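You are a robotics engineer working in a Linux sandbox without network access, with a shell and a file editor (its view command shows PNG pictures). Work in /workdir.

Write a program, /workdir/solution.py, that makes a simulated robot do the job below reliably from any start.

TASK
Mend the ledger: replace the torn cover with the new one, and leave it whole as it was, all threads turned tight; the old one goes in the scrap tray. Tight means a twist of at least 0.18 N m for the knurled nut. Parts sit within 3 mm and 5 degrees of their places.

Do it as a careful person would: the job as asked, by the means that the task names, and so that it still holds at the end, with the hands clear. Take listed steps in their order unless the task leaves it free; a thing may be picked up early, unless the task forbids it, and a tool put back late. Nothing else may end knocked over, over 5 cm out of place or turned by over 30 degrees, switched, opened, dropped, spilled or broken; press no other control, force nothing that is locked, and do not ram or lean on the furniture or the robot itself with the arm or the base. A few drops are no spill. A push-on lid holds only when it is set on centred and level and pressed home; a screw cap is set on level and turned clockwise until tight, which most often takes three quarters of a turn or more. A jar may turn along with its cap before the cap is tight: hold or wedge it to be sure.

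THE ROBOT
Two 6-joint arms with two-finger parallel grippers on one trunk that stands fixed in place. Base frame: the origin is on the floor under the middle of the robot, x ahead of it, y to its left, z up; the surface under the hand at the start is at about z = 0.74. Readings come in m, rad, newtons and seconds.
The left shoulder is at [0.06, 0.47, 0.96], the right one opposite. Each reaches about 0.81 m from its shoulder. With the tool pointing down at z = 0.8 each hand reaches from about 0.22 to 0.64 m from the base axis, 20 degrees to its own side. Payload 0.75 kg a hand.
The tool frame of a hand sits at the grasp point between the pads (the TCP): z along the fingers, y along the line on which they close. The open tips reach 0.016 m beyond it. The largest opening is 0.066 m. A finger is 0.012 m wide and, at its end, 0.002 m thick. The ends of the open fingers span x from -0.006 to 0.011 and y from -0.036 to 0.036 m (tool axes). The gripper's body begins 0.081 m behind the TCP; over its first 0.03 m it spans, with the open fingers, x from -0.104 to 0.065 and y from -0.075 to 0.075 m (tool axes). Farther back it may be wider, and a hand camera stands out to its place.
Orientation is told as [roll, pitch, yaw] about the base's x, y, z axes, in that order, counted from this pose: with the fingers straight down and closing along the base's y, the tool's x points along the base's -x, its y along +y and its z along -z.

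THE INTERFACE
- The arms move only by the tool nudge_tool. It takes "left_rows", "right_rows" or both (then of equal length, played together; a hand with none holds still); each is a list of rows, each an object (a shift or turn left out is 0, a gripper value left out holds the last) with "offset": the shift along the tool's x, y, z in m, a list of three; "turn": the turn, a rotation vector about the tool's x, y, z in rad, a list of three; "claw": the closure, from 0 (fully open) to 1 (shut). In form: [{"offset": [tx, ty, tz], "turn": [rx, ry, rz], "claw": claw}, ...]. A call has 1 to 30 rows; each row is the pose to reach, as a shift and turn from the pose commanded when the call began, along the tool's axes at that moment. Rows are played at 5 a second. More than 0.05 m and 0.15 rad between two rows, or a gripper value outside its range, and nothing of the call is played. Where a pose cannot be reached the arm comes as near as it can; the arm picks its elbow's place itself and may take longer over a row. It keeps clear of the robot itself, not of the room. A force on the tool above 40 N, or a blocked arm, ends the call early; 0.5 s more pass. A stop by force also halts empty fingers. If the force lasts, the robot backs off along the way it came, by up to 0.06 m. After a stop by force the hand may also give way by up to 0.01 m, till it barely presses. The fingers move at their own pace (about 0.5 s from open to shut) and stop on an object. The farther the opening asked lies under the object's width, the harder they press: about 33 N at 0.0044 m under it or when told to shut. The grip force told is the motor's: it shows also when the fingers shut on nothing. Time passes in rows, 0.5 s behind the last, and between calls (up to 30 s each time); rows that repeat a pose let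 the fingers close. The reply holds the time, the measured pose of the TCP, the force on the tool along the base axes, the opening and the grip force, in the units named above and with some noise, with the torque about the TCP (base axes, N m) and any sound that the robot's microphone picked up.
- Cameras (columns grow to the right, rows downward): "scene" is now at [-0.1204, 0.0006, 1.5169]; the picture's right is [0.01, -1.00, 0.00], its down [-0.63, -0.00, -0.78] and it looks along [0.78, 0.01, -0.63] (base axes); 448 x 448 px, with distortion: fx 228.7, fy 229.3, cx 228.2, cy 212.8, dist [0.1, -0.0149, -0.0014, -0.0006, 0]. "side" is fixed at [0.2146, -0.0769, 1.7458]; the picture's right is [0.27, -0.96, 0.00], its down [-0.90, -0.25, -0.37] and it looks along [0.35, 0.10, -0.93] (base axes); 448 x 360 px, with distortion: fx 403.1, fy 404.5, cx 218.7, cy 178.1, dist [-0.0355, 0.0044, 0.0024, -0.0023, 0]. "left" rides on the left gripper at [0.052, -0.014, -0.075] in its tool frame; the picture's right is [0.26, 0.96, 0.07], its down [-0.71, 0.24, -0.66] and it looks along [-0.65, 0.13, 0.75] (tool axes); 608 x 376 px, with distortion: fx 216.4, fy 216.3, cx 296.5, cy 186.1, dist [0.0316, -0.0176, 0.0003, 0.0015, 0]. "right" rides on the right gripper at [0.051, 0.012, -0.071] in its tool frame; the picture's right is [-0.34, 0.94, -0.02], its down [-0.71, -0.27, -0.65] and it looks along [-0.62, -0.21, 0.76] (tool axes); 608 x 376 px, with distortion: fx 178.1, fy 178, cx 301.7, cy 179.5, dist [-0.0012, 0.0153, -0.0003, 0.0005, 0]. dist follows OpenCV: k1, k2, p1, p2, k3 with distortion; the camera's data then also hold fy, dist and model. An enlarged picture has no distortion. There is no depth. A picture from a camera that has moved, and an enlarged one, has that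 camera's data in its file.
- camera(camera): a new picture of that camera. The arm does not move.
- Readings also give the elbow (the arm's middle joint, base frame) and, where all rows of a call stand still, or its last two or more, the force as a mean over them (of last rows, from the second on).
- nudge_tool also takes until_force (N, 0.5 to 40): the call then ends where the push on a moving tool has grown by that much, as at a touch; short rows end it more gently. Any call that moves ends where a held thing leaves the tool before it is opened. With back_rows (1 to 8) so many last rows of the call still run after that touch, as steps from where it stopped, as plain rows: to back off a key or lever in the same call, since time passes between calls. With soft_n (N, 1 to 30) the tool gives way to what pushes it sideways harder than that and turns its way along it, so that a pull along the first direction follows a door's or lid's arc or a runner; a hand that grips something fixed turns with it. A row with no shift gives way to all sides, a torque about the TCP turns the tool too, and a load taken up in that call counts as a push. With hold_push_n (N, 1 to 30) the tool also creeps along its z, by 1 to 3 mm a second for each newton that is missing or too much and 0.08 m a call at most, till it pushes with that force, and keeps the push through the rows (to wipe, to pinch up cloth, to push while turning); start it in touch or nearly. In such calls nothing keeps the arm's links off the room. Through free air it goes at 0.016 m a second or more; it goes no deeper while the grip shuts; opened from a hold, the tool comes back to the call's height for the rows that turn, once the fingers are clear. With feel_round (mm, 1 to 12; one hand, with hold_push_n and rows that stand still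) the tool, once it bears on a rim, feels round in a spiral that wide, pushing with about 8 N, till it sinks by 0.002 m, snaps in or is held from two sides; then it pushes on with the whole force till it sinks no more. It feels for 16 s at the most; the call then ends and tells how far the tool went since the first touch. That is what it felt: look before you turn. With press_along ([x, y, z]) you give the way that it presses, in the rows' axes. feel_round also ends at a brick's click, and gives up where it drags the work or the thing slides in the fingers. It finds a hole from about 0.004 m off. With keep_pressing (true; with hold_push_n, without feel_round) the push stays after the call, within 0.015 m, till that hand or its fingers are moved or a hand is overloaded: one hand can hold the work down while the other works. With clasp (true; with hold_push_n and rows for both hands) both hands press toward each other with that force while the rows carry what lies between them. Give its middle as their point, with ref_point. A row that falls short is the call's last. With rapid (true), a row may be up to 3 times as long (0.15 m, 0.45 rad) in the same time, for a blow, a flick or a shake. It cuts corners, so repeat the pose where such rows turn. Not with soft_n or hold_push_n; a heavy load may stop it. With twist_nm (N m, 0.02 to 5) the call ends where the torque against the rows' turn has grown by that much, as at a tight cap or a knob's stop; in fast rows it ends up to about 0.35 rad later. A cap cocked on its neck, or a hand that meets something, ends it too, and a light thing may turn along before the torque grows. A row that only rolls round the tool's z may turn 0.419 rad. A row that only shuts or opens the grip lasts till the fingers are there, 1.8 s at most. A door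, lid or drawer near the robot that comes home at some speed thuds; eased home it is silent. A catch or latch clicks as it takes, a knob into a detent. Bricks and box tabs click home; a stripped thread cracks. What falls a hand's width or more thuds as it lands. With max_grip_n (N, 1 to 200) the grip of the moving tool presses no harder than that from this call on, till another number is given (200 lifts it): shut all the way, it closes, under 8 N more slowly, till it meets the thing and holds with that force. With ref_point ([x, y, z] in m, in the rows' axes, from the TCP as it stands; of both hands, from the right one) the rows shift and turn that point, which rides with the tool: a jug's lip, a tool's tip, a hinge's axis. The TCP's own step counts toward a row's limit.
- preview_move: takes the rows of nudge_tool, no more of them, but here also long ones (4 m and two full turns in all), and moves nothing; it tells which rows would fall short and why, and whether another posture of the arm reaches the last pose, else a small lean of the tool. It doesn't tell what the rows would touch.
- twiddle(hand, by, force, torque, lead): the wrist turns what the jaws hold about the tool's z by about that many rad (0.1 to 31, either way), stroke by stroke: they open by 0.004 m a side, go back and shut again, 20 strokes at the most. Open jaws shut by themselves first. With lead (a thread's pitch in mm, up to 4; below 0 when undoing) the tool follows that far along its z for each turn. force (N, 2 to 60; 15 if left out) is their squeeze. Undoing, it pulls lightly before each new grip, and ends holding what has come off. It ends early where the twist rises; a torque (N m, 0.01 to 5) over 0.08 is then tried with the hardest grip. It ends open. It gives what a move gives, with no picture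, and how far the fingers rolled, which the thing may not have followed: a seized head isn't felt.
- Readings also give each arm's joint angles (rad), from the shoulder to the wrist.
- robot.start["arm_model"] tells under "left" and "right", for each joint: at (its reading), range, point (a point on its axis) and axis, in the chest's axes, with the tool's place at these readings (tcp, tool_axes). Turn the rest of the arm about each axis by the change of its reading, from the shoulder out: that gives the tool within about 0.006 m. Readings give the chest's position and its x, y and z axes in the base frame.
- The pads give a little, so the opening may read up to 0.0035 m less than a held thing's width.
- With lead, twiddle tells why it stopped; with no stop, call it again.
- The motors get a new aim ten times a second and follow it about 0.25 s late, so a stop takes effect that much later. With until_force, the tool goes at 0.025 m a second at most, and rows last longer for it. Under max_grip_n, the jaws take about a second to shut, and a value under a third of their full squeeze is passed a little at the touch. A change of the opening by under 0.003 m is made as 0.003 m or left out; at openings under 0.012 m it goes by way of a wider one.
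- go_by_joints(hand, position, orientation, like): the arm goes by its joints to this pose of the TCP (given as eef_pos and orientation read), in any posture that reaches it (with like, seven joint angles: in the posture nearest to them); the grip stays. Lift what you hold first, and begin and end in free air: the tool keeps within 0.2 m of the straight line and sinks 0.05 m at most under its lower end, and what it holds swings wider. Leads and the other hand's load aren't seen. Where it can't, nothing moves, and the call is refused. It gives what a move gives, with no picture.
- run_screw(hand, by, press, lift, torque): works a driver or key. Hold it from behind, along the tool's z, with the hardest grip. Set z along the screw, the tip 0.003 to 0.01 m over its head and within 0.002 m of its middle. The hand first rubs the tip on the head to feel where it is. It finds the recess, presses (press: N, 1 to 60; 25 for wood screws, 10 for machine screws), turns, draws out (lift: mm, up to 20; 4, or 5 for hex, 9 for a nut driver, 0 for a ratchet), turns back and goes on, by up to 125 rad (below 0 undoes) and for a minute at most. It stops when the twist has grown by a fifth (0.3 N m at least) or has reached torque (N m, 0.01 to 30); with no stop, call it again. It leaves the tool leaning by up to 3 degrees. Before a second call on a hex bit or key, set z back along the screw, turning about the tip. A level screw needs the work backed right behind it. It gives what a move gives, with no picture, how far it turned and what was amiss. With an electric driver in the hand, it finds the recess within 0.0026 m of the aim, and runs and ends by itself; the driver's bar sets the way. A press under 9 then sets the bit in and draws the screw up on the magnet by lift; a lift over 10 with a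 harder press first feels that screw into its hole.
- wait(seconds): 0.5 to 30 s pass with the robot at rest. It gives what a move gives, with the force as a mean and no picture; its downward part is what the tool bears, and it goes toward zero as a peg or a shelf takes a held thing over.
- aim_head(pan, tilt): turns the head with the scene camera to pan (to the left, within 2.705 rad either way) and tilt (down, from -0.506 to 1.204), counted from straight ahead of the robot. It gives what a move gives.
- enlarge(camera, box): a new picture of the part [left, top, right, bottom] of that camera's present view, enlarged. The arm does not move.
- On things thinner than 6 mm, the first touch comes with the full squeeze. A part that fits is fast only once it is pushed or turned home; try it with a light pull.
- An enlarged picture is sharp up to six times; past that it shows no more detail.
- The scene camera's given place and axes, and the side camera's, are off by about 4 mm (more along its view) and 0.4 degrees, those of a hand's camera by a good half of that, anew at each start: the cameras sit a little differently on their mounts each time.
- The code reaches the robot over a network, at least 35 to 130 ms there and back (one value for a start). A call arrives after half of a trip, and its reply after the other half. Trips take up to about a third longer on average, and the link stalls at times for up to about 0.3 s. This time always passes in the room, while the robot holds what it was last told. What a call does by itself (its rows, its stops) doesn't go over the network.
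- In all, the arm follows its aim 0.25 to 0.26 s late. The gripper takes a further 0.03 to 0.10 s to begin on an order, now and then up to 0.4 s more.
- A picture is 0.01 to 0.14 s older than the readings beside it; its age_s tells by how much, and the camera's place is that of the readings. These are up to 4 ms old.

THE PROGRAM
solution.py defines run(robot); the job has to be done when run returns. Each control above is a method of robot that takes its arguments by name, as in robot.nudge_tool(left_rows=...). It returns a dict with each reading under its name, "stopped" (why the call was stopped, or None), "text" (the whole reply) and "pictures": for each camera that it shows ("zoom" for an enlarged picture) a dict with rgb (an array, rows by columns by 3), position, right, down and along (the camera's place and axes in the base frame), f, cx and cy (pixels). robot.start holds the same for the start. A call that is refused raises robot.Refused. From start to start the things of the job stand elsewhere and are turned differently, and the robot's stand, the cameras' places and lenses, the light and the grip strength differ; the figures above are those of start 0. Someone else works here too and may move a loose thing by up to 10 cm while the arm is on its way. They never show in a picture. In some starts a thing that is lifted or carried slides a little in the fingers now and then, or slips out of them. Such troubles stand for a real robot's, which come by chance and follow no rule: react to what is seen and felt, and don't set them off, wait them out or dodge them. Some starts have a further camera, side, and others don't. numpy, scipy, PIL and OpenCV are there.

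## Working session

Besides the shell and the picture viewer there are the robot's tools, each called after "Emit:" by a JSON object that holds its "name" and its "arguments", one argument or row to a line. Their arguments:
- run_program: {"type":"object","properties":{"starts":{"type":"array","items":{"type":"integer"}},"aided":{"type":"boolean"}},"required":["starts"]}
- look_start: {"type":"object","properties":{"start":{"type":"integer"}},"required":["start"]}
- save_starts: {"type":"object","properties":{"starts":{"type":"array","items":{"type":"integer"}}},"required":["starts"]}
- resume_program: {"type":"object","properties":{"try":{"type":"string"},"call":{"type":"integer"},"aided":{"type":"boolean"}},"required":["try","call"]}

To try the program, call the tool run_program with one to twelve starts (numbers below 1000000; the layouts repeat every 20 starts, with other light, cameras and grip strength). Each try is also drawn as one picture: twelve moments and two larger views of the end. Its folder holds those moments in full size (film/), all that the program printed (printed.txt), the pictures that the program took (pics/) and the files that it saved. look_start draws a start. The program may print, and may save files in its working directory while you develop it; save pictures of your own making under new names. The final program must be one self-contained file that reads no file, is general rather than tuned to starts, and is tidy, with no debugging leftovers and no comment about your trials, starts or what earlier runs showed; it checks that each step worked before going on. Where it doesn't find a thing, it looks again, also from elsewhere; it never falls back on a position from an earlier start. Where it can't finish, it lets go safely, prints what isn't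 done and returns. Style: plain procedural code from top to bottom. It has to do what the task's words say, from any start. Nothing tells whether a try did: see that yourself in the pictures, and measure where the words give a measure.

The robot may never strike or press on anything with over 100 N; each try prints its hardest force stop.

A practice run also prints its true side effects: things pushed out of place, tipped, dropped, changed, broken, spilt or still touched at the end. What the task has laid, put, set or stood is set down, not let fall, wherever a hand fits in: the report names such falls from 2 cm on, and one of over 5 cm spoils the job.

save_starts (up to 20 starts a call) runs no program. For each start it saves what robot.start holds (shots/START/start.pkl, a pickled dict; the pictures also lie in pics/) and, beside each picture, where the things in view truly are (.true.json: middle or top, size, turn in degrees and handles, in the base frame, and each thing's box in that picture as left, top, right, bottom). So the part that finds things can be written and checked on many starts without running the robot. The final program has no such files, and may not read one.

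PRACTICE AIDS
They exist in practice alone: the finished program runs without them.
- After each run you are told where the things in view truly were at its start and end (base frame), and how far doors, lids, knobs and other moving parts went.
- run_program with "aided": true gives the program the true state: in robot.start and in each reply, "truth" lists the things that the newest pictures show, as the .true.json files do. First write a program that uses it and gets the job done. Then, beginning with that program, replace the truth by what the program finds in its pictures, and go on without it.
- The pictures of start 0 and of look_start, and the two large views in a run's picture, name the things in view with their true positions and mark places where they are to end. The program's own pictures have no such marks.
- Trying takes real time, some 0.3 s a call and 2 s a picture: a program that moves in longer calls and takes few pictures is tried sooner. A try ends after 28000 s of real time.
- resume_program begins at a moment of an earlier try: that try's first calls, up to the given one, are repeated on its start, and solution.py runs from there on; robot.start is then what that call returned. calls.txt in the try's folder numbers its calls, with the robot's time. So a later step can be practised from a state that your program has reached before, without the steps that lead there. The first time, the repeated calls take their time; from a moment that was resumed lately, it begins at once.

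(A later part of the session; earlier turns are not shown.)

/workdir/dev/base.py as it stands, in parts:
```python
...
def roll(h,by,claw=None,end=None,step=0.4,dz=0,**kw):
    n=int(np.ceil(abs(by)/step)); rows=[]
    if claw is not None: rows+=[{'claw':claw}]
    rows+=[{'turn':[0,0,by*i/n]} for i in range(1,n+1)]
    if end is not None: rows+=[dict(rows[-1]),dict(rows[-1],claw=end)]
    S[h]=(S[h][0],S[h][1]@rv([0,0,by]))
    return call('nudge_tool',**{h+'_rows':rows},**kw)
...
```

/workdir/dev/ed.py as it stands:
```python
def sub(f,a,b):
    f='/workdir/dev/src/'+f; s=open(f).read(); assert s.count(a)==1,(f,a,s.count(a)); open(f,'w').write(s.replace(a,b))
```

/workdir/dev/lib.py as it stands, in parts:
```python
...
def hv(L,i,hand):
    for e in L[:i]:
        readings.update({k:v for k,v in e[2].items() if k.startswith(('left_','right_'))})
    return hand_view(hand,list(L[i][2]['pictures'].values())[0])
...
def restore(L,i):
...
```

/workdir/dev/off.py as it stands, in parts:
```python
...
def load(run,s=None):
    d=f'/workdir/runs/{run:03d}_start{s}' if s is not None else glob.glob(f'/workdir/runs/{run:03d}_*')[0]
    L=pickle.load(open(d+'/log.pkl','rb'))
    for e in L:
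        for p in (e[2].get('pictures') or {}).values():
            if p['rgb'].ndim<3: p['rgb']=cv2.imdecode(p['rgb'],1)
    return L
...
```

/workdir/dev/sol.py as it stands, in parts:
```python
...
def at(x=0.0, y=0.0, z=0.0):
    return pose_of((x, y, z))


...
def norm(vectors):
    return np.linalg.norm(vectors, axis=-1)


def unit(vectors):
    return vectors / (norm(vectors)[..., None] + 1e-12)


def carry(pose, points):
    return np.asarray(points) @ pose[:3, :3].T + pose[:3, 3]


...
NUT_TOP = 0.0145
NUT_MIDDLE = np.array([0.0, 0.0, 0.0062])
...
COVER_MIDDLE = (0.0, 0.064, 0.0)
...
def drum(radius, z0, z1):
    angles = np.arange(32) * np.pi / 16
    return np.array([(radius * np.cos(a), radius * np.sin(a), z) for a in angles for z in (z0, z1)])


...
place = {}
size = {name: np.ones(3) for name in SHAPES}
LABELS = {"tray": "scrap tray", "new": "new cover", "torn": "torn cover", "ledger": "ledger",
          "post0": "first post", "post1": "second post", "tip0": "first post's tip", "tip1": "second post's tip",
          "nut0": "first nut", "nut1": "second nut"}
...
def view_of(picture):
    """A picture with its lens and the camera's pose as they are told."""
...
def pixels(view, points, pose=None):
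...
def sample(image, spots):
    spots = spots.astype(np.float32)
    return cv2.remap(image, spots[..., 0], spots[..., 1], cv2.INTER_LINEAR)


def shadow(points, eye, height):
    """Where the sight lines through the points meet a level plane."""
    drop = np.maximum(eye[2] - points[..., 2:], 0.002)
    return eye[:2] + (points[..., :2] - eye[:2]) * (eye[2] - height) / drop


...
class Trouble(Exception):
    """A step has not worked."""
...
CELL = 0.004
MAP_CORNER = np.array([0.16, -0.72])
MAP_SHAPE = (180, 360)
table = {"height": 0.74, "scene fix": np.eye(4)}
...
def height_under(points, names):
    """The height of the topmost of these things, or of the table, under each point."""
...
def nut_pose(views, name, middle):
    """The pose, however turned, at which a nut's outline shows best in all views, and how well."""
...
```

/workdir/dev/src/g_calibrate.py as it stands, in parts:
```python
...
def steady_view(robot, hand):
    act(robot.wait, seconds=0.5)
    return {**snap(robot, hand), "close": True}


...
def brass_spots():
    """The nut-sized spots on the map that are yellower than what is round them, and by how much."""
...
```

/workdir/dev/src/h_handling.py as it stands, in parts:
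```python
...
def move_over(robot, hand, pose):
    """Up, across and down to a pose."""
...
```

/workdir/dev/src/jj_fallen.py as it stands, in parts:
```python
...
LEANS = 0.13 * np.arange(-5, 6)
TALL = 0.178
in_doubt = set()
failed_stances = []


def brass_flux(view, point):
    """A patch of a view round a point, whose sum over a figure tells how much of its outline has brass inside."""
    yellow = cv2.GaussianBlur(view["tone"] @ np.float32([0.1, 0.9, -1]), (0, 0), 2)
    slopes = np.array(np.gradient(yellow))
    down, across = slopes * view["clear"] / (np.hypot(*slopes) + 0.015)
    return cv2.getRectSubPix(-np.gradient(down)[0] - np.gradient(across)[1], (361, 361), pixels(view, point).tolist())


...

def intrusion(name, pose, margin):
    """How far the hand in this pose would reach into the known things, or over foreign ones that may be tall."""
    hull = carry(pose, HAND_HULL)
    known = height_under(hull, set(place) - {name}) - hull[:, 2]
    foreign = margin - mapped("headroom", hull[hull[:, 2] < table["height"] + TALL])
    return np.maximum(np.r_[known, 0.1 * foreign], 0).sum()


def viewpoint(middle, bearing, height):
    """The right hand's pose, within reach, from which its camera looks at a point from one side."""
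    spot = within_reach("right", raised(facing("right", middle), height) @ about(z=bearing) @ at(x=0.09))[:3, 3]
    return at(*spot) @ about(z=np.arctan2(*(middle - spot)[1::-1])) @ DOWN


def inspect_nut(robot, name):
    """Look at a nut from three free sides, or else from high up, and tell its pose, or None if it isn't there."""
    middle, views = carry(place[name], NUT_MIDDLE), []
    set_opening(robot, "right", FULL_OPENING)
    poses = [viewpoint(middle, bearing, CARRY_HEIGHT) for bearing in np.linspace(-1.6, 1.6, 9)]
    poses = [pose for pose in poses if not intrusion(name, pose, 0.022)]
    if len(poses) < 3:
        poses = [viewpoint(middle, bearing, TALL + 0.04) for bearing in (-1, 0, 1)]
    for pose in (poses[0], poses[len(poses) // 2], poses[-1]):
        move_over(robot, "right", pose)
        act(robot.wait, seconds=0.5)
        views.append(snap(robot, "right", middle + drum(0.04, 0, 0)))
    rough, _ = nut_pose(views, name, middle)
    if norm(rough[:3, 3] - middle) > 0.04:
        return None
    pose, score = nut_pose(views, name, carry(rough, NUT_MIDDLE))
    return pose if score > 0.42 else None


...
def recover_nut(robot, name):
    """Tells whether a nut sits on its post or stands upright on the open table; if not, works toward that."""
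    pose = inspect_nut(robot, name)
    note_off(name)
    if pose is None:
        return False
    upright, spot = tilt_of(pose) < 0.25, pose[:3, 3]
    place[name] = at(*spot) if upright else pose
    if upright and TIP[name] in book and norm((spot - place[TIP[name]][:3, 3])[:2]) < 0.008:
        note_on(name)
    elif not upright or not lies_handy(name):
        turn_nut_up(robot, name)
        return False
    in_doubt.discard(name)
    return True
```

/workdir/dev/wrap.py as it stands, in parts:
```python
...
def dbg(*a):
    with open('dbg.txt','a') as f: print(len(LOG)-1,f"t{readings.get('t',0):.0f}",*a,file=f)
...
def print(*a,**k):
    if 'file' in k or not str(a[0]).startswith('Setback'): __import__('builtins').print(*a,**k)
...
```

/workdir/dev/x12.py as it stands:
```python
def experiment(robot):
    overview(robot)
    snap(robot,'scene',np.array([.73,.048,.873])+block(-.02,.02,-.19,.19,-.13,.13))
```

View /workdir/pics/a.png

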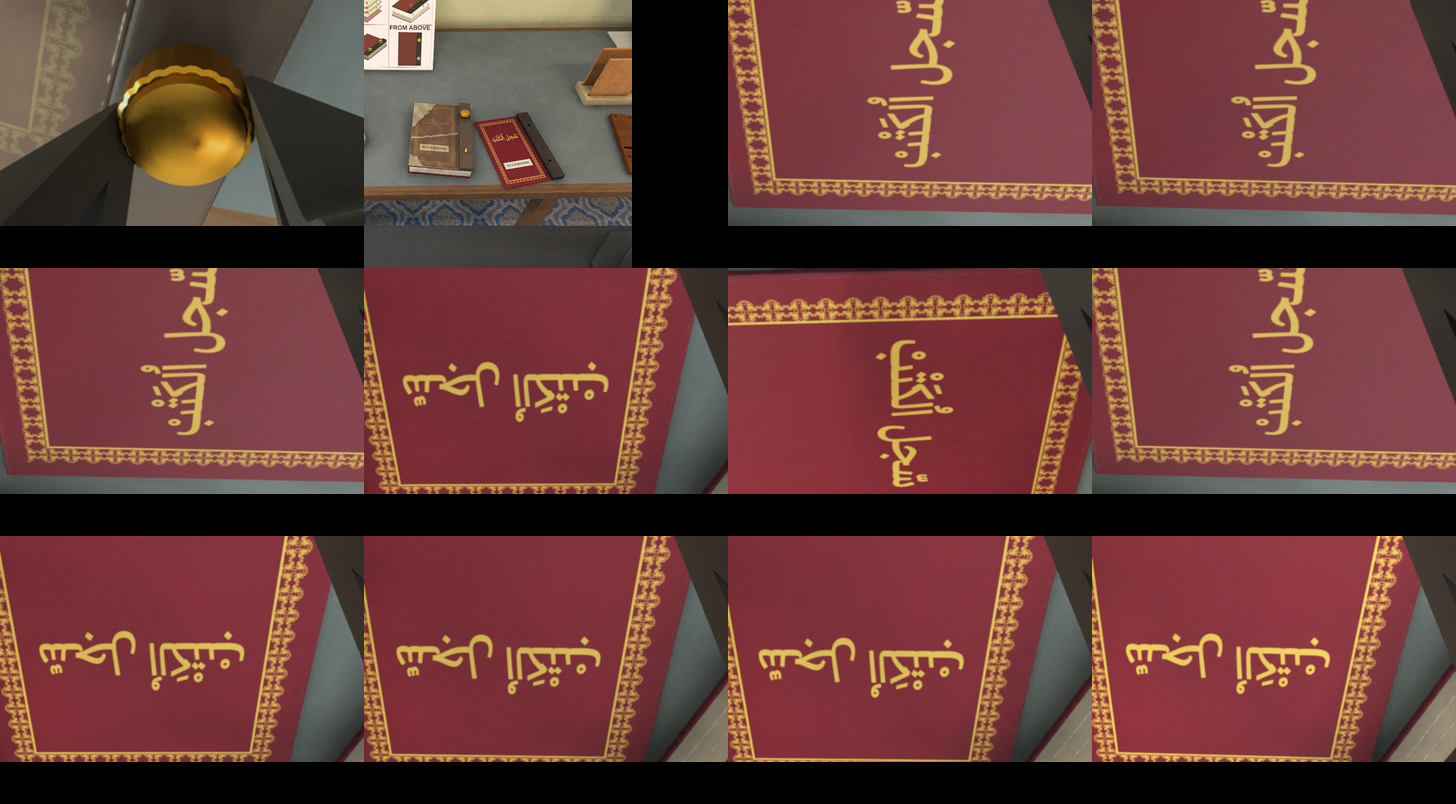

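```bash
cd /workdir/dev; sed -n 108,153p src/g_calibrate.py; cat src/b_shapes.py | sed -n 20,73p
```

```text
def find_ledger(robot):
    find(robot, {name: on_ledger(name) for name in book}, rise=0.001, lean=0.01)
    place.update({name: on_table(place["ledger"]) @ on_ledger(name) for name in book})


def find_tray(robot):
    known = size["tray"]
    find(robot, {"tray": at()}, book, rise=0, lean=0, stretches=[(0.01, 0, 0), (0, 0.01, 0)])
    size["tray"] = known


def find_cover(robot, name):
    """Find a loose cover, whatever it lies on; tells whether it lies flat on the table or on the tray's floor."""
    view = find(robot, {name: at(z=0.02)}, rise=0.02, lean=0.08, topmost=True)
    middle = carry(place[name], COVER_MIDDLE)
    highest = table["height"] + (0.035 if gap_to("ledger", place["ledger"], middle) > 0.02 else 0.008)
    if tilt_of(place[name]) > 0.06 or middle[2] > highest:
        return False
    place[name] = at(*shadow(middle, view["pose"][:3, 3], table["height"]) - middle[:2]) @ on_table(place[name])
    return True


def brass_spots():
    """The nut-sized spots on the map that are yellower than what is round them, and by how much."""
    yellow = cv2.blur(table["map"] @ np.float32([0, 1.2, -1]), (5, 5))
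    around = [np.roll(yellow, step, (0, 1)) for step in np.rint(drum(8, 0, 0)[::4, :2]).astype(int)]
    excess = yellow - np.maximum(np.sort(around, 0)[-3], 0)
    peaks = np.argwhere((excess == cv2.dilate(excess, np.ones((7, 7)))) & (excess > 0.25) & (table["top"] > 0))
    return [(np.r_[MAP_CORNER + CELL * cell, table["height"]], excess[tuple(cell)]) for cell in peaks]


def find_nut(name):
    """Find a loose nut on the table or on what lies there, most likely near where it was last."""
    eye = table["view"]["pose"][:3, 3]
    other = carry(place["nut1" if name == "nut0" else "nut0"], NUT_MIDDLE)
    heights = table["height"] + np.linspace(0.06, 0, 61)
    found = []
    for point, excess in brass_spots():
        line = np.array([(*shadow(point, eye, height + NUT_TOP / 2), height) for height in heights])
        spot = line[np.argmax(height_under(line, ["ledger", "torn", "new"]) >= heights)]
        if norm(shadow(point, eye, other[2]) - other[:2]) > 0.018:
            found.append((np.log(excess) - 3 * norm(spot - place[name][:3, 3]), at(*spot)))
    if not found:
        raise Trouble(f"can't find the {LABELS[name]}")
    place[name] = max(found, key=lambda entry: entry[0])[1]

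def block(x0, x1, y0, y1, z0, z1):
    return np.array([(x, y, z) for x in (x0, x1) for y in (y0, y1) for z in (z0, z1)])


def drum(radius, z0, z1):
    angles = np.arange(32) * np.pi / 16
    return np.array([(radius * np.cos(a), radius * np.sin(a), z) for a in angles for z in (z0, z1)])


def cover_shape(board, border, label, spine, patches):
    top = 0.004
    parts = [(block(-0.1125, 0.1125, 0.0, 0.144, 0, top), board, 1),
             (block(-0.102, 0.102, 0.026, 0.134, top, top), border, 0),
             (block(-0.0931, 0.0932, 0.0351, 0.125, top, top), board, 0.5),
             (block(-0.0598, -0.0392, 0.0426, 0.1175, top, top), label, 1)]
    parts += [(np.array([(x, y, top) for x, y in patch]), label, 0) for patch in patches]
    parts += [(block(-0.1121, 0.1121, -0.016, 0.016, 0, SPINE_TOP), spine, 1),
              (block(-0.1121, 0.1121, 0.016, 0.0165, top, SPINE_TOP), spine, 0)]
    parts += [(drum(0.0036, SPINE_TOP, SPINE_TOP) + (x, 0, 0), (22, 18, 18), 1) for x in POST_X]
    return parts


# A shape is a list of convex parts from the bottom up: corners, colour, weight of its outline.
SHAPES = {
    "tray": [(block(-0.14, 0.14, -0.112, 0.112, 0, TRAY_RIM), (108, 108, 109), 0.1),
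             (block(-0.14, 0.14, -0.112, 0.112, TRAY_RIM, TRAY_RIM), GREY, 0.5),
             (block(-0.137, 0.137, -0.109, 0.109, TRAY_RIM, TRAY_RIM), (108, 108, 109), 1)],
    "new": cover_shape(RED, (175, 100, 62), (228, 222, 210), (62, 54, 54), []),
    "torn": cover_shape(BROWN, (148, 120, 80), CREAM, (114, 95, 82),
                        [[(0.1125, 0.144), (0.1125, 0.075), (0.01, 0.144)],
                         [(-0.1125, 0.144), (-0.1125, 0.108), (-0.07, 0.144)]]),
    "ledger": [(block(-0.1125, 0.1125, -0.016, 0.144, 0, 0.004), (95, 35, 45), 0.5),
               (block(-0.109, 0.109, -0.0157, 0.139, 0.004, BLOCK_TOP), (185, 175, 158), 0.5)],
}
for index in (0, 1):
    for kind, foot in (("tip", 0.0), ("post", -SPINE_TOP)):
        SHAPES[f"{kind}{index}"] = [(np.vstack([drum(0.003, foot, 0.0075), drum(0.00185, 0, POST_TIP)]), BRASS, 0.4)]
    SHAPES[f"nut{index}"] = [(np.vstack([drum(0.0133, 0.0005, 0.0118), drum(0.0113, 0, NUT_TOP)]), BRASS, 0.4)]

# Things hide each other in the order of their heights with this added.
LAYER = {"tray": -0.1, "ledger": 0.018, "torn": 0.008, "nut0": 0.003, "nut1": 0.003}

place = {}
size = {name: np.ones(3) for name in SHAPES}

LABELS = {"tray": "scrap tray", "new": "new cover", "torn": "torn cover", "ledger": "ledger",
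          "post0": "first post", "post1": "second post", "tip0": "first post's tip", "tip1": "second post's tip",
          "nut0": "first nut", "nut1": "second nut"}


def corners_of(names, places=place):
    return np.vstack([carry(places[name], corners * size[name]) for name in names for corners, _, _ in SHAPES[name]])
```

```bash
cd /workdir; sed -n 143,162p runs/066_start693009/calls.txt | tr '\n' ';'; echo; ls runs/066_start693009/film; sed -n 1,62p dev/src/g_calibrate.py; cat dev/x11.py; cat dev/lib.py
```

```text
143 194.6 s nudge_tool;144 195.7 s wait;145 195.8 s enlarge;146 196.9 s nudge_tool;147 201.7 s nudge_tool;148 202.8 s wait;149 202.8 s enlarge;150 204.3 s nudge_tool;151 205.3 s nudge_tool;152 206.9 s nudge_tool;153 209.3 s nudge_tool;154 212.3 s nudge_tool;155 213.9 s nudge_tool;156 215.8 s nudge_tool;157 217.6 s nudge_tool;158 218.4 s go_by_joints;159 220.1 s go_by_joints;160 221.2 s aim_head;161 221.3 s camera;162 221.4 s enlarge;
00_0s.png
01_46s.png
02_89s.png
03_115s.png
04_202s.png
05_281s.png
06_396s.png
07_483s.png
08_569s.png
09_651s.png
10_757s.png
11_869s.png

# ---------------------------------------------------------------- getting ready

book = ["ledger", "torn", "nut0", "nut1"]

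# Hand poses round a thing: outward, sideways, up, and then the turns about these axes.
VANTAGES = [(-0.02, 0, 0.15, 0, 0.2, 0), (0.02, 0, 0.08, 0, 0, 1.3), (0, -0.08, 0.09, -0.35, 0, 0.4),
            (-0.04, 0, 0.07, 0, -0.3, 0), (0, 0.08, 0.09, 0.35, 0, -0.4), (0.02, 0, 0.07, 0, 0, -1.3),
            (0.02, 0, 0.11, 0, 0, -2.6), (-0.02, 0, 0.09, 0, 0.35, 0), (-0.1, 0, 0.17, 0, 0.1, 0),
            (-0.02, 0.08, 0.11, -0.3, 0.15, -0.4), (-0.02, -0.08, 0.11, 0.3, 0.15, 0.4)]


def reach_of(hand, points):
    """How far points lie from a shoulder, seen from above."""
    return norm((points - carry(pose_of(flaws[hand][:3], flaws[hand][3:6]), SHOULDER[hand]))[..., :2])


def overreach(hand, pose):
    """How far the wrist would lie beyond the arm's easy reach."""
    return norm(wrist_from_shoulder(hand, inv(pose_of(flaws[hand][:3], flaws[hand][3:6])) @ pose)) - 0.585


def within_reach(hand, pose):
    inward = -unit(wrist_from_shoulder(hand, pose) * (1, 1, 0))
    return pose_of(1.1 * max(overreach(hand, pose), 0) * inward) @ pose


def steady_view(robot, hand):
    act(robot.wait, seconds=0.5)
    return {**snap(robot, hand), "close": True}


def calibrate(robot, hand, spot, groups):
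    """Look at the things from many sides to learn how the arm's readings are off."""
    names = list(dict.fromkeys(name for members, _ in groups for name in members))
    middle = within_reach(hand, facing(hand, spot)) @ DOWN @ at(x=-0.03)
    views = []
    for x, y, z, roll, pitch, yaw in VANTAGES:
        travel(robot, hand, within_reach(hand, middle @ at(x, y, z) @ about(roll, pitch) @ about(z=yaw) @ DOWN))
        views.append(steady_view(robot, hand))
    flaws[hand] = np.zeros(len(FLAW_SPREAD))
    for shift, turn in ((0.008, 0.045), (0.002, 0.008)):
        for view in views:
            view["pose"] = camera_pose(hand, view, flaws[hand])
        seen = [sight for sight in (sightings(view, names, shift, turn) for view in views) if sight]
        if len(seen) < 7:
            return False
        misses = solve_flaws(hand, seen, groups)
    return sum(miss < 0.7 for miss in misses) >= 8


def find(robot, layout, above=(), **doubts):
    """Search the table for things, and again with the head turned if they don't show."""
    for pan in (None, -0.3, 0.3, 0.0):
        if pan is not None:
            act(robot.aim_head, pan=pan, tilt=0.9)
            survey(robot)
        view = search(robot, layout, above, **doubts)
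        if view:
            return view
    raise Trouble(f"can't find the {LABELS[next(iter(layout))]}")

_gl=glide; DONE=set()
def glide(robot,hand,*poses,**k):
    who=_sys._getframe(1).f_code.co_name; rng=np.random.default_rng(len(LOG))
    if who in('unscrew','set_nut_on') and (who,held['right'][0]) not in DONE:
        DONE.add((who,held['right'][0]))
        _gl(robot,hand,at(*rng.normal(0,.003,2),rng.uniform(.025,.05) if who=='unscrew' else -.015)@hand_pose(hand),pace=.008)
        set_opening(robot,hand,.04); dbg('RES dropped'); raise Trouble('injected')
    return _gl(robot,hand,*poses,**k)
import glob,pickle,time,sys
src=''.join(open(f).read() for f in sorted(glob.glob('/workdir/dev/src/*.py')))
open('/workdir/dev/sol.py','w').write(src)
sys.dont_write_bytecode=True
import sol
from sol import *
from off import load,pics,mont,Image
np.set_printoptions(precision=4,suppress=True,linewidth=200)
def true_places(T,sizes=True):
    g=lambda n:[t for t in T if t['name']==n]
    out={}
    s=(g('torn cover')+g('new cover'))[0]['size'][1]/0.225
    if sizes:
        for n in size: size[n]=np.ones(3)*s
    for n,k in(('torn cover','torn'),('new cover','new')):
        for t in g(n): out[k]=at(*t['centre'])@about(z=np.radians(t['yaw']+90))@at(0,-0.064*s,-0.008*s)
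    for t in g('back board'): out['ledger']=at(*t['centre'])@about(z=np.radians(t['yaw']+90))@at(0,-0.064*s,-t['size'][2]/2)
    for i,t in enumerate(sorted(g('knurled nut'),key=lambda t:t['centre'][0])): out[f'nut{i}']=at(*t['centre'])@at(z=-0.0075*s)
    for t in g('scrap tray'):
        if 'top' in t:
            out['tray']=at(*t['top'])@at(z=-0.004)@about(z=np.radians(t['yaw']+90))
            if sizes: size['tray']=np.array([t['size'][1]/0.274,t['size'][0]/0.218,1])
    return out
def draw(view,names,places=None,sc=2,span=3):
    places=place if places is None else places
    im=np.clip(np.exp(view['tone'])-15,0,255); im[view['clear']<.5]+=(0,0,50); im=cv2.resize(np.clip(im,0,255).astype(np.uint8),None,fx=sc,fy=sc,interpolation=cv2.INTER_CUBIC)
    e=expected_edges(view,names,places)
    if len(e['point']):
        g,f=match_edges(view,e,span)
        for p,gg,ff in zip(pixels(view,e['point']),g,f):
            cv2.circle(im,tuple((((p+.5)*sc-.5)*16).astype(int)),18,(0,255,0) if ff and abs(gg)<1 else (0,120,255) if ff else (255,0,255),-1,cv2.LINE_AA,4)
    return im
def hv(L,i,hand):
    for e in L[:i]:
        readings.update({k:v for k,v in e[2].items() if k.startswith(('left_','right_'))})
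    return hand_view(hand,list(L[i][2]['pictures'].values())[0])
def rgb(view):
    im=np.clip(np.exp(view['tone'])-15,0,255); im[view['clear']<.5]+=(0,0,60); return im
def restore(L,i):
    for e in L[:i+1]:
        readings.update({k:v for k,v in e[2].items() if k.startswith(('left_','right_'))})
    st=L[i][3] or L[i-1][3]
    for k,v in st.items():
        g=getattr(sol,k)
        if isinstance(g,list): g[:]=v
        else:
            if k!='table': g.clear()
            g.update(v)
def wire(view,names,places=None,sc=1):
    places=place if places is None else places
    im=cv2.resize(np.clip(rgb(view),0,255).astype(np.uint8),None,fx=sc,fy=sc,interpolation=cv2.INTER_CUBIC)
    for n,ring,_,_ in outlines({n:places[n] for n in names},view['pose'][:3,3]):
        cv2.polylines(im,[(((pixels(view,ring)+.5)*sc-.5)*16).astype(np.int32)],True,(0,255,255),1,cv2.LINE_AA,4)
    return im
class Replay:
    def __init__(s,L,i): s.L=L; s.i=i
    def __getattr__(s,n):
        def f(**k):
            s.i+=1; assert s.L[s.i-1][0]==n; return s.L[s.i-1][2]
        return f
def room_of(L,which=-1):
    i=[i for i,e in enumerate(L) if e[0]=='camera' and e[2].get('who','').endswith('make_room>take_stock>overview>survey>snap')][which]
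    restore(L,i-1); survey(Replay(L,i))
    while 'make_room>take_stock' in L[i+1][2].get('who',''): i+=1
    restore(L,i); map_room()
def room_pic(marks=()):
    im=np.clip(np.exp(table['map'])*140,0,255).astype(np.uint8)
    for key,lim,col in(('top',.5,(255,255,0)),('room',.06,(0,255,0)),('headroom',.1,(0,0,255)),('headroom',.002,(255,0,255))):
        cv2.drawContours(im,cv2.findContours(np.uint8(table[key]>lim),cv2.RETR_LIST,1)[0],-1,col,1)
    for m in marks: cv2.circle(im,tuple(((m[:2]-MAP_CORNER)/CELL).astype(int)[::-1]),3,(255,0,0),-1)
    return im[::-1,::-1]
```

```bash
cd /workdir/dev; sed -n 1,48p src/c_vision.py; sed -n 62,72p src/g_calibrate.py; grep -n "find_nut\|brass_spots" src/*.py; cat exp_near.py; cat mk.py; ls ../runs/*/log.pkl | tail -22 | tr '\n' ' '; grep -l "inspect_nut\|nut_pose" t*.py
```

```text
# ---------------------------------------------------------------- seeing

def tone(colour):
    return np.log(np.asarray(colour, np.float32) + 15)


def view_of(picture):
    """A picture with its lens and the camera's pose as they are told."""
    pose = np.eye(4)
    pose[:3] = np.transpose([picture[key] for key in ("right", "down", "along", "position")])
    return {"tone": tone(picture["rgb"]), "pose": pose, "dist": picture.get("dist", [0] * 5),
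            "focal": np.array([picture["f"], picture.get("fy", picture["f"])]),
            "middle": np.array([picture["cx"], picture["cy"]]),
            "clear": np.pad(np.ones(np.subtract(picture["rgb"].shape[:2], 6), np.float32), 3)}


def pixels(view, points, pose=None):
    local = carry(inv(view["pose"] if pose is None else pose), points)
    depth = np.maximum(local[..., 2], 0.35 * np.hypot(local[..., 0], local[..., 1]))
    x, y = local[..., 0] / depth, local[..., 1] / depth
    k1, k2, p1, p2, k3 = view["dist"]
    r = np.minimum(x * x + y * y, 3.0)
    swell = 1 + r * (k1 + r * (k2 + r * k3))
    bent = np.stack([x * swell + 2 * p1 * x * y + p2 * (r + 2 * x * x),
                     y * swell + 2 * p2 * x * y + p1 * (r + 2 * y * y)], -1)
    return bent * view["focal"] + view["middle"]


def sample(image, spots):
    spots = spots.astype(np.float32)
    return cv2.remap(image, spots[..., 0], spots[..., 1], cv2.INTER_LINEAR)


def shadow(points, eye, height):
    """Where the sight lines through the points meet a level plane."""
    drop = np.maximum(eye[2] - points[..., 2:], 0.002)
    return eye[:2] + (points[..., :2] - eye[:2]) * (eye[2] - height) / drop


def outlines(places, eye):
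    """The outline of each part as the eye sees it, in the order in which they cover each other."""
    found = []
    for name in sorted(places, key=lambda n: places[n][2, 3] + LAYER.get(n, 0)):
        for corners, colour, weight in SHAPES[name]:
            corners = carry(places[name], corners * size[name])
            hull = cv2.convexHull(shadow(corners, eye, eye[2] - 1).astype(np.float32), returnPoints=False)
            found.append((name, corners[hull[:, 0]], tone(colour), weight))


def overview(robot):
    """Take the empty hands out of the scene camera's way and survey the table."""
    for hand in SHOULDER:
        if hand not in held:
            park(robot, hand)
    act(robot.aim_head, pan=0, tilt=0.9)
    survey(robot)


src/g_calibrate.py:131:def brass_spots():
src/g_calibrate.py:140:def find_nut(name):
src/g_calibrate.py:146:    for point, excess in brass_spots():
src/l_job.py:16:            find_nut(name)

_rng=np.random.default_rng(7)
def stage(robot,name):
    take_stock(robot)
    if name in in_doubt and not recover_nut(robot,name): return False
    X,Y=np.indices(MAP_SHAPE); P=np.dstack([X*CELL+MAP_CORNER[0],Y*CELL+MAP_CORNER[1],0*X+table['height']])
    pk=np.uint8((table['headroom']>.1)&(table['room']>.06)&(reach_of('right',P)<.525)&(reach_of('right',P)>.25))
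    near=cv2.distanceTransform(1-pk,cv2.DIST_L2,5)*CELL<.11
    ok=near&(table['headroom']>.018)&(table['headroom']<.055)&(table['room']>.018)&(P[...,0]>.48)&(gap_to('ledger',place['ledger'],P)>.04)
    for o in('nut0','nut1'): ok&=norm(P-place[o][:3,3])>.05
    ok2=ok&(P[...,1]>-.36); C=P[ok2 if ok2.any() and _rng.random()<.75 else ok]; p=C[_rng.integers(len(C))]; dbg('STAGE',p,mapped('headroom',p))
    pose=best_stance(name,carry(place[name],NUT_MIDDLE),[0.52],lambda pose:0)
    reach_nut(robot,name); glide(robot,'right',raised(hand_pose('right')))
    pose=best_stance(name,carry(place[name],NUT_MIDDLE),[0.52],lambda pose:0)
    move_over(robot,"right",at(z=0.04)@pose); glide(robot,"right",at(z=0.02)@pose,at(z=0.003)@pose,pace=0.008); settle(robot,"right",pose)
    grip(robot,"right",name); glide(robot,"right",raised(pose,0.14),pace=0.008)
    pose=best_stance(name,p+0.008*UP,LEANS,lambda pose: tilt_of(pose@held["right"][1]))
    travel(robot,'right',within_reach('right',raised(pose,0.22))); travel(robot,"right",raised(pose,0.14)); set_down(robot,"right",pose)
    in_doubt.add(name); dbg('STAGED')
    return True
STEPS[8:8]=[('stage',stage,'nut1'),('recover',_traced(take_nut_off),'nut1')]*4
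# mk.py [exp.py|-|final] [run start call]
import sys,glob,pickle
src=''.join(open(f).read() for f in sorted(glob.glob('/workdir/dev/src/*.py')))
a=sys.argv[1:] or ['-']
if a[0]!='final':
    res=None
    if len(a)>1:
        L=pickle.load(open(f'/workdir/runs/{int(a[1]):03d}_start{a[2]}/log.pkl','rb')); res='/workdir/dev/resume.pkl'
        pickle.dump(L[int(a[3])][3],open(res,'wb')); print(L[int(a[3])][0],L[int(a[3])][2].get('t'))
    src+=open('/workdir/dev/wrap.py').read()+f'RESUME={res!r}\nRESUME_N={int(a[3]) if res else 0}\n'
    if a[0]!='-': src+=open('/workdir/dev/'+a[0]).read()
compile(src,'s','exec')
open('/workdir/solution.py','w').write(src.rstrip()+'\n')
../runs/055_start209/log.pkl ../runs/056_start210/log.pkl ../runs/056_start211/log.pkl ../runs/056_start212/log.pkl ../runs/056_start213/log.pkl ../runs/056_start214/log.pkl ../runs/056_start215/log.pkl ../runs/056_start216/log.pkl ../runs/056_start217/log.pkl ../runs/056_start218/log.pkl ../runs/056_start219/log.pkl ../runs/060_start10/log.pkl ../runs/060_start324/log.pkl ../runs/060_start6/log.pkl ../runs/060_start8/log.pkl ../runs/061_start13/log.pkl ../runs/061_start18/log.pkl ../runs/061_start30/log.pkl ../runs/061_start6/log.pkl ../runs/062_start18/log.pkl ../runs/062_start3/log.pkl ../runs/062_start6/log.pkl t12.py
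t13.py
```

```bash
cd /workdir/dev; cat > t43.py <<'E'
# cache of the inspect_nut views
from lib import *
import json
out=[]
for f in sorted(glob.glob('/workdir/runs/0[4-6]*/log.pkl')):
    if 'inspect_nut' not in open(f.replace('log.pkl','dbg.txt')).read(): continue
    L=pickle.load(open(f,'rb')); r,s=f.split('/')[3].split('_start')
    I=[i for i,e in enumerate(L) if e[0]=='enlarge' and 'inspect_nut' in e[2].get('who','')]
    if not I or len(I)%3: continue
    L=load(int(r),int(s))
    for k in range(0,len(I),3):
        try:
            restore(L,I[k]); V=[hv(L,i,'right') for i in I[k:k+3]]
        except Exception as e: print(f,e); break
        for v in V: v['tone']=v['tone'].astype(np.float16); v['clear']=v['clear'].astype(np.uint8)
        n=min(('nut0','nut1'),key=lambda n:sum(norm(pixels(v,place[n][:3,3])-(304,188)) for v in V))
        out.append((f'{r}_{s}_{I[k]}',V,n,carry(place[n],NUT_MIDDLE),size[n]))
pickle.dump(out,open('/tmp/insp.pkl','wb')); print(len(out))
E
timeout 550 python t43.py; cat ../runs/066_start693009/pics/257_zoom.json | cut -c1-600
```

```text
0
{"position": [0.3421, -0.3301, 0.9074], "right": [-0.1558, 0.9876, -0.0196], "down": [0.7409, 0.13, 0.6589], "along": [0.6532, 0.0881, -0.7519], "f": 1014.4, "cx": 235.3, "cy": 230.9, "age_s": 0.027}
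```

```bash
cd /workdir/dev; sed -i "/dbg.txt/d" t43.py; timeout 570 python t43.py
```

```text
220
```

```bash
cd /workdir/dev; cat > t44.py <<'E'
from lib import *
import json
D=pickle.load(open('/tmp/insp.pkl','rb'))[int(sys.argv[1])::3]
def solid(V,pose,n):
    pts=carry(pose,np.array([drum(r,.002,.011) for r in (.005,.008,.011)]))
    return [np.percentile(sample(v['tone'],pixels(v,pts))@(0.1,0.9,-1),25) for v in V]
R=[]
for tag,V,n,m,sz in D:
    for v in V: v['tone']=np.float32(v['tone']); v['clear']=np.float32(v['clear'])
    size[n]=sz; r,_=nut_pose(V,n,m)
    if norm(r[:3,3]-m)>.04: print(tag,'far'); continue
    p,s=nut_pose(V,n,carry(r,NUT_MIDDLE)); q=solid(V,p,n); R.append((np.median(q),tag,s,np.round(q,2)))
for r in sorted(R,key=lambda r:r[0])[:6]: print('%.2f'%r[0],r[1],'%.2f'%r[2],r[3])
print('scores',np.percentile([r[2] for r in R],[0,5,25,50]),'solid',np.percentile([r[0] for r in R],[5,25,50]))
if sys.argv[1]=='0':
  d='/workdir/runs/066_start693009/pics/'
  for tr in ([252,257,263],[422,427,432],[503,508,513],[581,586,591]):
    V=[view_of({**json.load(open(d+f'{k}_zoom.json')),'rgb':cv2.imread(d+f'{k}_zoom.png')[...,::-1]}) for k in tr]
    S=[unit(v['pose'][:3,:3]@(*((np.array([304,188])-v['middle'])/v['focal']),1)) for v in V]
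    F=[np.eye(3)-np.outer(s,s) for s in S]; m=np.linalg.solve(sum(F),sum(f@v['pose'][:3,3] for f,v in zip(F,V)))
    r,_=nut_pose(V,'nut0',m); p,s=nut_pose(V,'nut0',carry(r,NUT_MIDDLE)); print('letters %.2f'%s,np.round(solid(V,p,'nut0'),2))
E
(timeout 560 python t44.py 1 > /tmp/t44_1.txt 2>&1 &); timeout 560 python t44.py 0; sleep 15; cat /tmp/t44_1.txt
```

```text
0.43 061_18_741 0.67 [0.26 0.44 0.43]
0.47 062_18_1100 0.81 [0.43 0.48 0.47]
0.47 062_18_1224 0.82 [0.43 0.49 0.47]
0.47 062_18_788 0.81 [0.43 0.48 0.47]
0.48 061_18_1192 0.82 [0.43 0.48 0.48]
0.48 061_18_1427 0.82 [0.44 0.48 0.5 ]
scores [0.5795 0.5837 0.7569 0.8185] solid [0.4757 0.6216 0.7693]
letters 0.41 [-0.02 -0.05 -0.02]
letters 0.41 [-0.02 -0.05 -0.02]
letters 0.42 [-0.03 -0.06 -0.02]
letters 0.42 [-0.03 -0.06 -0.03]
0.47 062_18_1152 0.81 [0.43 0.49 0.47]
0.47 061_18_778 0.81 [0.43 0.48 0.47]
0.48 062_18_987 0.81 [0.43 0.49 0.48]
0.48 061_18_1086 0.82 [0.43 0.48 0.48]
0.48 061_18_1354 0.82 [0.44 0.48 0.49]
0.48 062_18_844 0.82 [0.46 0.48 0.49]
scores [0.581  0.5859 0.8099 0.8284] solid [0.479  0.6166 0.7665]
```

```bash
cd /workdir/dev; python - <<'E'
from ed import sub
s=open('src/g_calibrate.py').read()
i=s.index('\n\ndef brass_spots'); open('src/g_calibrate.py','w').write(s[:i]+'\n')
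sub('jj_fallen.py',"failed_stances = []\n","failed_stances = []\nruled_out = []\n")
sub('jj_fallen.py','''def intrusion(name, pose, margin):''','''def is_solid(view, pose):
    """Tells whether a nut's figure is filled with brass, as it isn't on gilt lettering."""
    inside = carry(pose, np.array([drum(radius, 0.002, 0.011) for radius in (0.005, 0.008, 0.011)]))
    return np.percentile(sample(view["tone"], pixels(view, inside)) @ YELLOW, 25) > 0.2


def intrusion(name, pose, margin):''')
sub('jj_fallen.py','view["tone"] @ np.float32([0.1, 0.9, -1])','view["tone"] @ YELLOW')
sub('jj_fallen.py','TALL = 0.178\n','TALL = 0.178\nYELLOW = np.float32([0.1, 0.9, -1])\n')
sub('jj_fallen.py','    return pose if score > 0.42 else None','    return pose if score > 0.42 and any(is_solid(view, pose) for view in views) else None')
sub('jj_fallen.py','''def inspect_nut(robot, name):''','''def brass_spots(colours):
    """The nut-sized spots on a map that are yellower than what is round them, and by how much."""
    yellow = cv2.blur(colours @ np.float32([0, 1.2, -1]), (5, 5))
    around = [np.roll(yellow, step, (0, 1)) for step in np.rint(drum(8, 0, 0)[::4, :2]).astype(int)]
    excess = yellow - np.maximum(np.sort(around, 0)[-3], 0)
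    peaks = np.argwhere((excess == cv2.dilate(excess, np.ones((7, 7)))) & (excess > 0.25) & (table["top"] > 0))
    return [(np.r_[MAP_CORNER + CELL * cell, table["height"]], excess[tuple(cell)]) for cell in peaks]


def nut_spots(name, view, colours):
    """Where the map of a view may show a loose nut, on the table or on what lies there, and how likely that is."""
    eye = view["pose"][:3, 3]
    other = carry(place["nut1" if name == "nut0" else "nut0"], NUT_MIDDLE)
    heights = table["height"] + np.linspace(0.06, 0, 61)
    found = []
    for point, excess in brass_spots(colours):
        line = np.array([(*shadow(point, eye, height + NUT_TOP / 2), height) for height in heights])
        spot = line[np.argmax(height_under(line, ["ledger", "torn", "new"]) >= heights)]
        misses = sum(norm((spot - old)[:2]) < 0.02 for old in ruled_out)
        if norm(shadow(point, eye, other[2]) - other[:2]) > 0.018 and misses < 2:
            found.append((np.log(excess) - 3 * norm(spot - place[name][:3, 3]) - 0.5 * misses, *spot))
    return found


def map_from_hand(robot, bearing):
    """A view from high beside the ledger, which shows what lies behind it, and its map against the bare table."""
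    move_over(robot, "right", viewpoint(carry(place["ledger"], COVER_MIDDLE) + (0.08, 0, 0), bearing, 0.25))
    view = steady_view(robot, "right")
    cells = np.stack(np.indices(MAP_SHAPE), -1) * CELL + MAP_CORNER
    spots = pixels(view, np.dstack([cells, np.full(MAP_SHAPE, table["height"])]))
    colours, clear = sample(view["tone"], spots), sample(view["clear"], spots) > 0.99
    return view, (colours - np.median(colours[clear & (table["bare"] > 0)], 0)) * clear[..., None]


def find_nut(robot, name):
    """Find a loose nut on the surveyed table; if it doesn't show plainly there, look from the right hand too."""
    found = nut_spots(name, table["view"], table["map"])
    if not found or max(found)[0] < -1.1:
        for bearing in (-1.6, 1.6):
            found += nut_spots(name, *map_from_hand(robot, bearing))
    if not found:
        raise Trouble(f"can't find the {LABELS[name]}")
    place[name] = at(*max(found)[1:])


def inspect_nut(robot, name):''')
sub('jj_fallen.py','''    if pose is None:
        return False
''','''    if pose is None:
        ruled_out.append(place[name][:3, 3])
        return False
    ruled_out.clear()
''')
sub('l_job.py','find_nut(name)','find_nut(robot, name)')
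E
tail -5 src/g_calibrate.py | cat -A | cut -c1-60; head -3 src/h_handling.py | cat -A | cut -c1-60
python mk.py final; python chk.py; grep -n "def dbg" -A6 wrap.py; grep -n "_traced" wrap.py
cat x11.py > x12.py; cat >> x12.py <<'E'

_ns=nut_spots
def nut_spots(name,view,colours):
    f=_ns(name,view,colours); scene=view is table['view']
    dbg('SPOTS',name,'scene' if scene else 'hand',np.round(sorted(f,reverse=True)[:3],3).tolist())
    if scene and f: f.remove(max(f))
    return f
E
python mk.py x12.py
```

```text
    if tilt_of(place[name]) > 0.06 or middle[2] > highest:$
        return False$
    place[name] = at(*shadow(middle, view["pose"][:3, 3], ta
    return True$
$
$
# ----------------------------------------------------------
$
unused run
[] 2028
6:def dbg(*a):
7-    with open('dbg.txt','a') as f: print(len(LOG)-1,f"t{readings.get('t',0):.0f}",*a,file=f)
8-def _state():
9-    G=globals()
10-    return _cp.deepcopy({k:G[k] for k in('place','size','flaws','command','book','held','undone','in_doubt') if k in G}|{'table':{k:v for k,v in table.items() if k in('height','scene fix','home')}})
11-class _Proxy:
12-    def __init__(s,r): s._r=r; s.start=r.start; s.Refused=r.Refused
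61:def _traced(f):
67:    if _n in globals(): globals()[_n]=_traced(globals()[_n])
68:STEPS[:]=[(s[0],_traced(s[1]),*s[2:]) for s in STEPS]
```

Emit:
{"name": "run_program", "arguments": {
  "starts": [693009,6,15],
  "aided": true
}}

```text
start 693009: the program ran to its end; ended at 673 s after 547 calls; force stops 0; side effects: none; picture: runs/067_start693009/film.png
truly, at the start (base frame, m): back board middle [0.47, -0.127, 0.763], turned -96.0 degrees; page section middle [0.47, -0.128, 0.744], turned -96.0 degrees; page section middle [0.47, -0.128, 0.753], turned -96.0 degrees; page section middle [0.47, -0.128, 0.761], turned -96.0 degrees; new cover middle [0.444, -0.33, 0.743], turned -79.0 degrees; knurled nut middle [0.403, -0.183, 0.789], turned -96.0 degrees; knurled nut middle [0.525, -0.195, 0.789], turned -96.0 degrees; torn cover middle [0.47, -0.127, 0.774], turned -96.0 degrees; scrap tray top [0.535, 0.224, 0.739], turned -70.0 degrees; scrap tray middle [0.535, 0.224, 0.752], turned -70.0 degrees; partition middle [0.628, -0.638, 0.818], turned -89.0 degrees; partition middle [0.674, -0.636, 0.818], turned -89.0 degrees
truly, at the end (base frame, m): back board middle [0.471, -0.128, 0.763], turned -95.0 degrees; page section middle [0.47, -0.129, 0.744], turned -95.0 degrees; page section middle [0.47, -0.129, 0.753], turned -95.0 degrees; page section middle [0.47, -0.129, 0.761], turned -95.0 degrees; new cover middle [0.444, -0.33, 0.743], turned -79.0 degrees; knurled nut middle [0.518, -0.451, 0.743], turned 111.0 degrees; knurled nut middle [0.526, -0.195, 0.789], turned -95.0 degrees; torn cover middle [0.471, -0.128, 0.774], turned -95.0 degrees; scrap tray top [0.535, 0.224, 0.739], turned -70.0 degrees;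 guide card middle [0.412, 0.599, 0.793], turned -89.0 degrees; guide card middle [0.412, 0.638, 0.793], turned -89.0 degrees; guide card middle [0.411, 0.677, 0.793], turned -89.0 degrees; guide card middle [0.41, 0.716, 0.793], turned -89.0 degrees; guide card middle [0.41, 0.755, 0.793], turned -89.0 degrees; guide stand middle [0.41, 0.716, 0.749], turned -89.0 degrees; grooved shelf middle [0.45, -0.713, 0.754], turned -98.0 degrees
Not done: taking the first nut off, taking the second nut off, scrapping the torn cover, fitting the new cover, screwing the first nut tight, screwing the second nut tight, retightening the first nut, retightening the second nut, putting the ledger back in its place

start 6: the program ran to its end; ended at 1963 s after 1581 calls; force stops 0; side effects: none; picture: runs/067_start6/film.png
truly, at the start (base frame, m): back board middle [0.437, -0.03, 0.778], turned -74.0 degrees; page section middle [0.438, -0.032, 0.758], turned -74.0 degrees; page section middle [0.438, -0.032, 0.767], turned -74.0 degrees; page section middle [0.438, -0.031, 0.776], turned -74.0 degrees; new cover middle [0.434, -0.175, 0.755], turned -75.0 degrees; knurled nut middle [0.395, -0.107, 0.807], turned -34.0 degrees; knurled nut middle [0.514, -0.073, 0.806], turned 74.0 degrees; torn cover middle [0.437, -0.03, 0.789], turned -74.0 degrees; scrap tray top [0.567, 0.321, 0.751], turned -100.0 degrees; scrap tray middle [0.567, 0.321, 0.764], turned -100.0 degrees
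truly, at the end (base frame, m): back board middle [0.397, -0.06, 0.776], turned -91.0 degrees; page section middle [0.398, -0.061, 0.756], turned -90.0 degrees; page section middle [0.398, -0.061, 0.765], turned -90.0 degrees; page section middle [0.398, -0.061, 0.774], turned -91.0 degrees; new cover middle [0.396, -0.061, 0.787], turned -91.0 degrees; knurled nut middle [0.423, -0.386, 0.755], turned 154.0 degrees; knurled nut middle [0.533, 0.355, 0.765], turned -147.0 degrees; torn cover middle [0.569, 0.314, 0.759], turned 80.0 degrees; scrap tray top [0.567, 0.321, 0.751], turned -100.0 degrees; guide card middle [0.445, 0.643, 0.804], turned -95.0 degrees; guide card middle [0.448, 0.682, 0.804], turned -95.0 degrees; partition middle [0.527, -0.61, 0.829], turned -95.0 degrees; grooved shelf middle [0.352, -0.702, 0.768], turned -102.0 degrees; guide card middle [0.451, 0.721, 0.804], turned -95.0 degrees; partition middle [0.572, -0.615, 0.829], turned -95.0 degrees; guide card middle [0.455, 0.759, 0.804], turned -95.0 degrees
Not done: screwing the first nut tight, screwing the second nut tight, retightening the first nut, retightening the second nut, putting the ledger back in its place

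start 15: the program ran to its end; ended at 2272 s after 1734 calls; force stops 0; side effects: none; picture: runs/067_start15/film.png
truly, at the start (base frame, m): back board middle [0.467, -0.163, 0.76], turned -142.0 degrees; page section middle [0.465, -0.165, 0.741], turned -142.0 degrees; page section middle [0.465, -0.164, 0.75], turned -142.0 degrees; page section middle [0.465, -0.164, 0.758], turned -142.0 degrees; new cover middle [0.446, -0.294, 0.738], turned -104.0 degrees; knurled nut middle [0.383, -0.154, 0.785], turned 51.0 degrees; knurled nut middle [0.456, -0.246, 0.786], turned -142.0 degrees; torn cover middle [0.467, -0.163, 0.77], turned -142.0 degrees; scrap tray top [0.525, 0.177, 0.735], turned -102.0 degrees; scrap tray middle [0.525, 0.177, 0.748], turned -102.0 degrees; partition middle [0.531, -0.655, 0.814], turned -96.0 degrees; partition middle [0.577, -0.66, 0.814], turned -96.0 degrees
truly, at the end (base frame, m): back board middle [0.459, -0.17, 0.757], turned -141.0 degrees; page section middle [0.457, -0.171, 0.738], turned -141.0 degrees; page section middle [0.458, -0.171, 0.747], turned -141.0 degrees; page section middle [0.458, -0.171, 0.756], turned -141.0 degrees; new cover middle [0.459, -0.17, 0.767], turned -141.0 degrees; knurled nut middle [0.376, -0.161, 0.782], turned -30.0 degrees; knurled nut middle [0.437, 0.258, 0.757], turned -18.0 degrees; torn cover middle [0.525, 0.178, 0.742], turned 78.0 degrees; scrap tray top [0.525, 0.177, 0.735], turned -102.0 degrees; guide card middle [0.464, 0.609, 0.781], turned -96.0 degrees; guide card middle [0.467, 0.643, 0.781], turned -96.0 degrees; guide card middle [0.471, 0.677, 0.781], turned -96.0 degrees; grooved shelf middle [0.363, -0.714, 0.75], turned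 -96.0 degrees; partition middle [0.531, -0.655, 0.814], turned -96.0 degrees; guide card middle [0.474, 0.711, 0.781], turned -96.0 degrees; guide card middle [0.478, 0.745, 0.781], turned -96.0 degrees
Not done: screwing the second nut tight, retightening the first nut, retightening the second nut, putting the ledger back in its place
```

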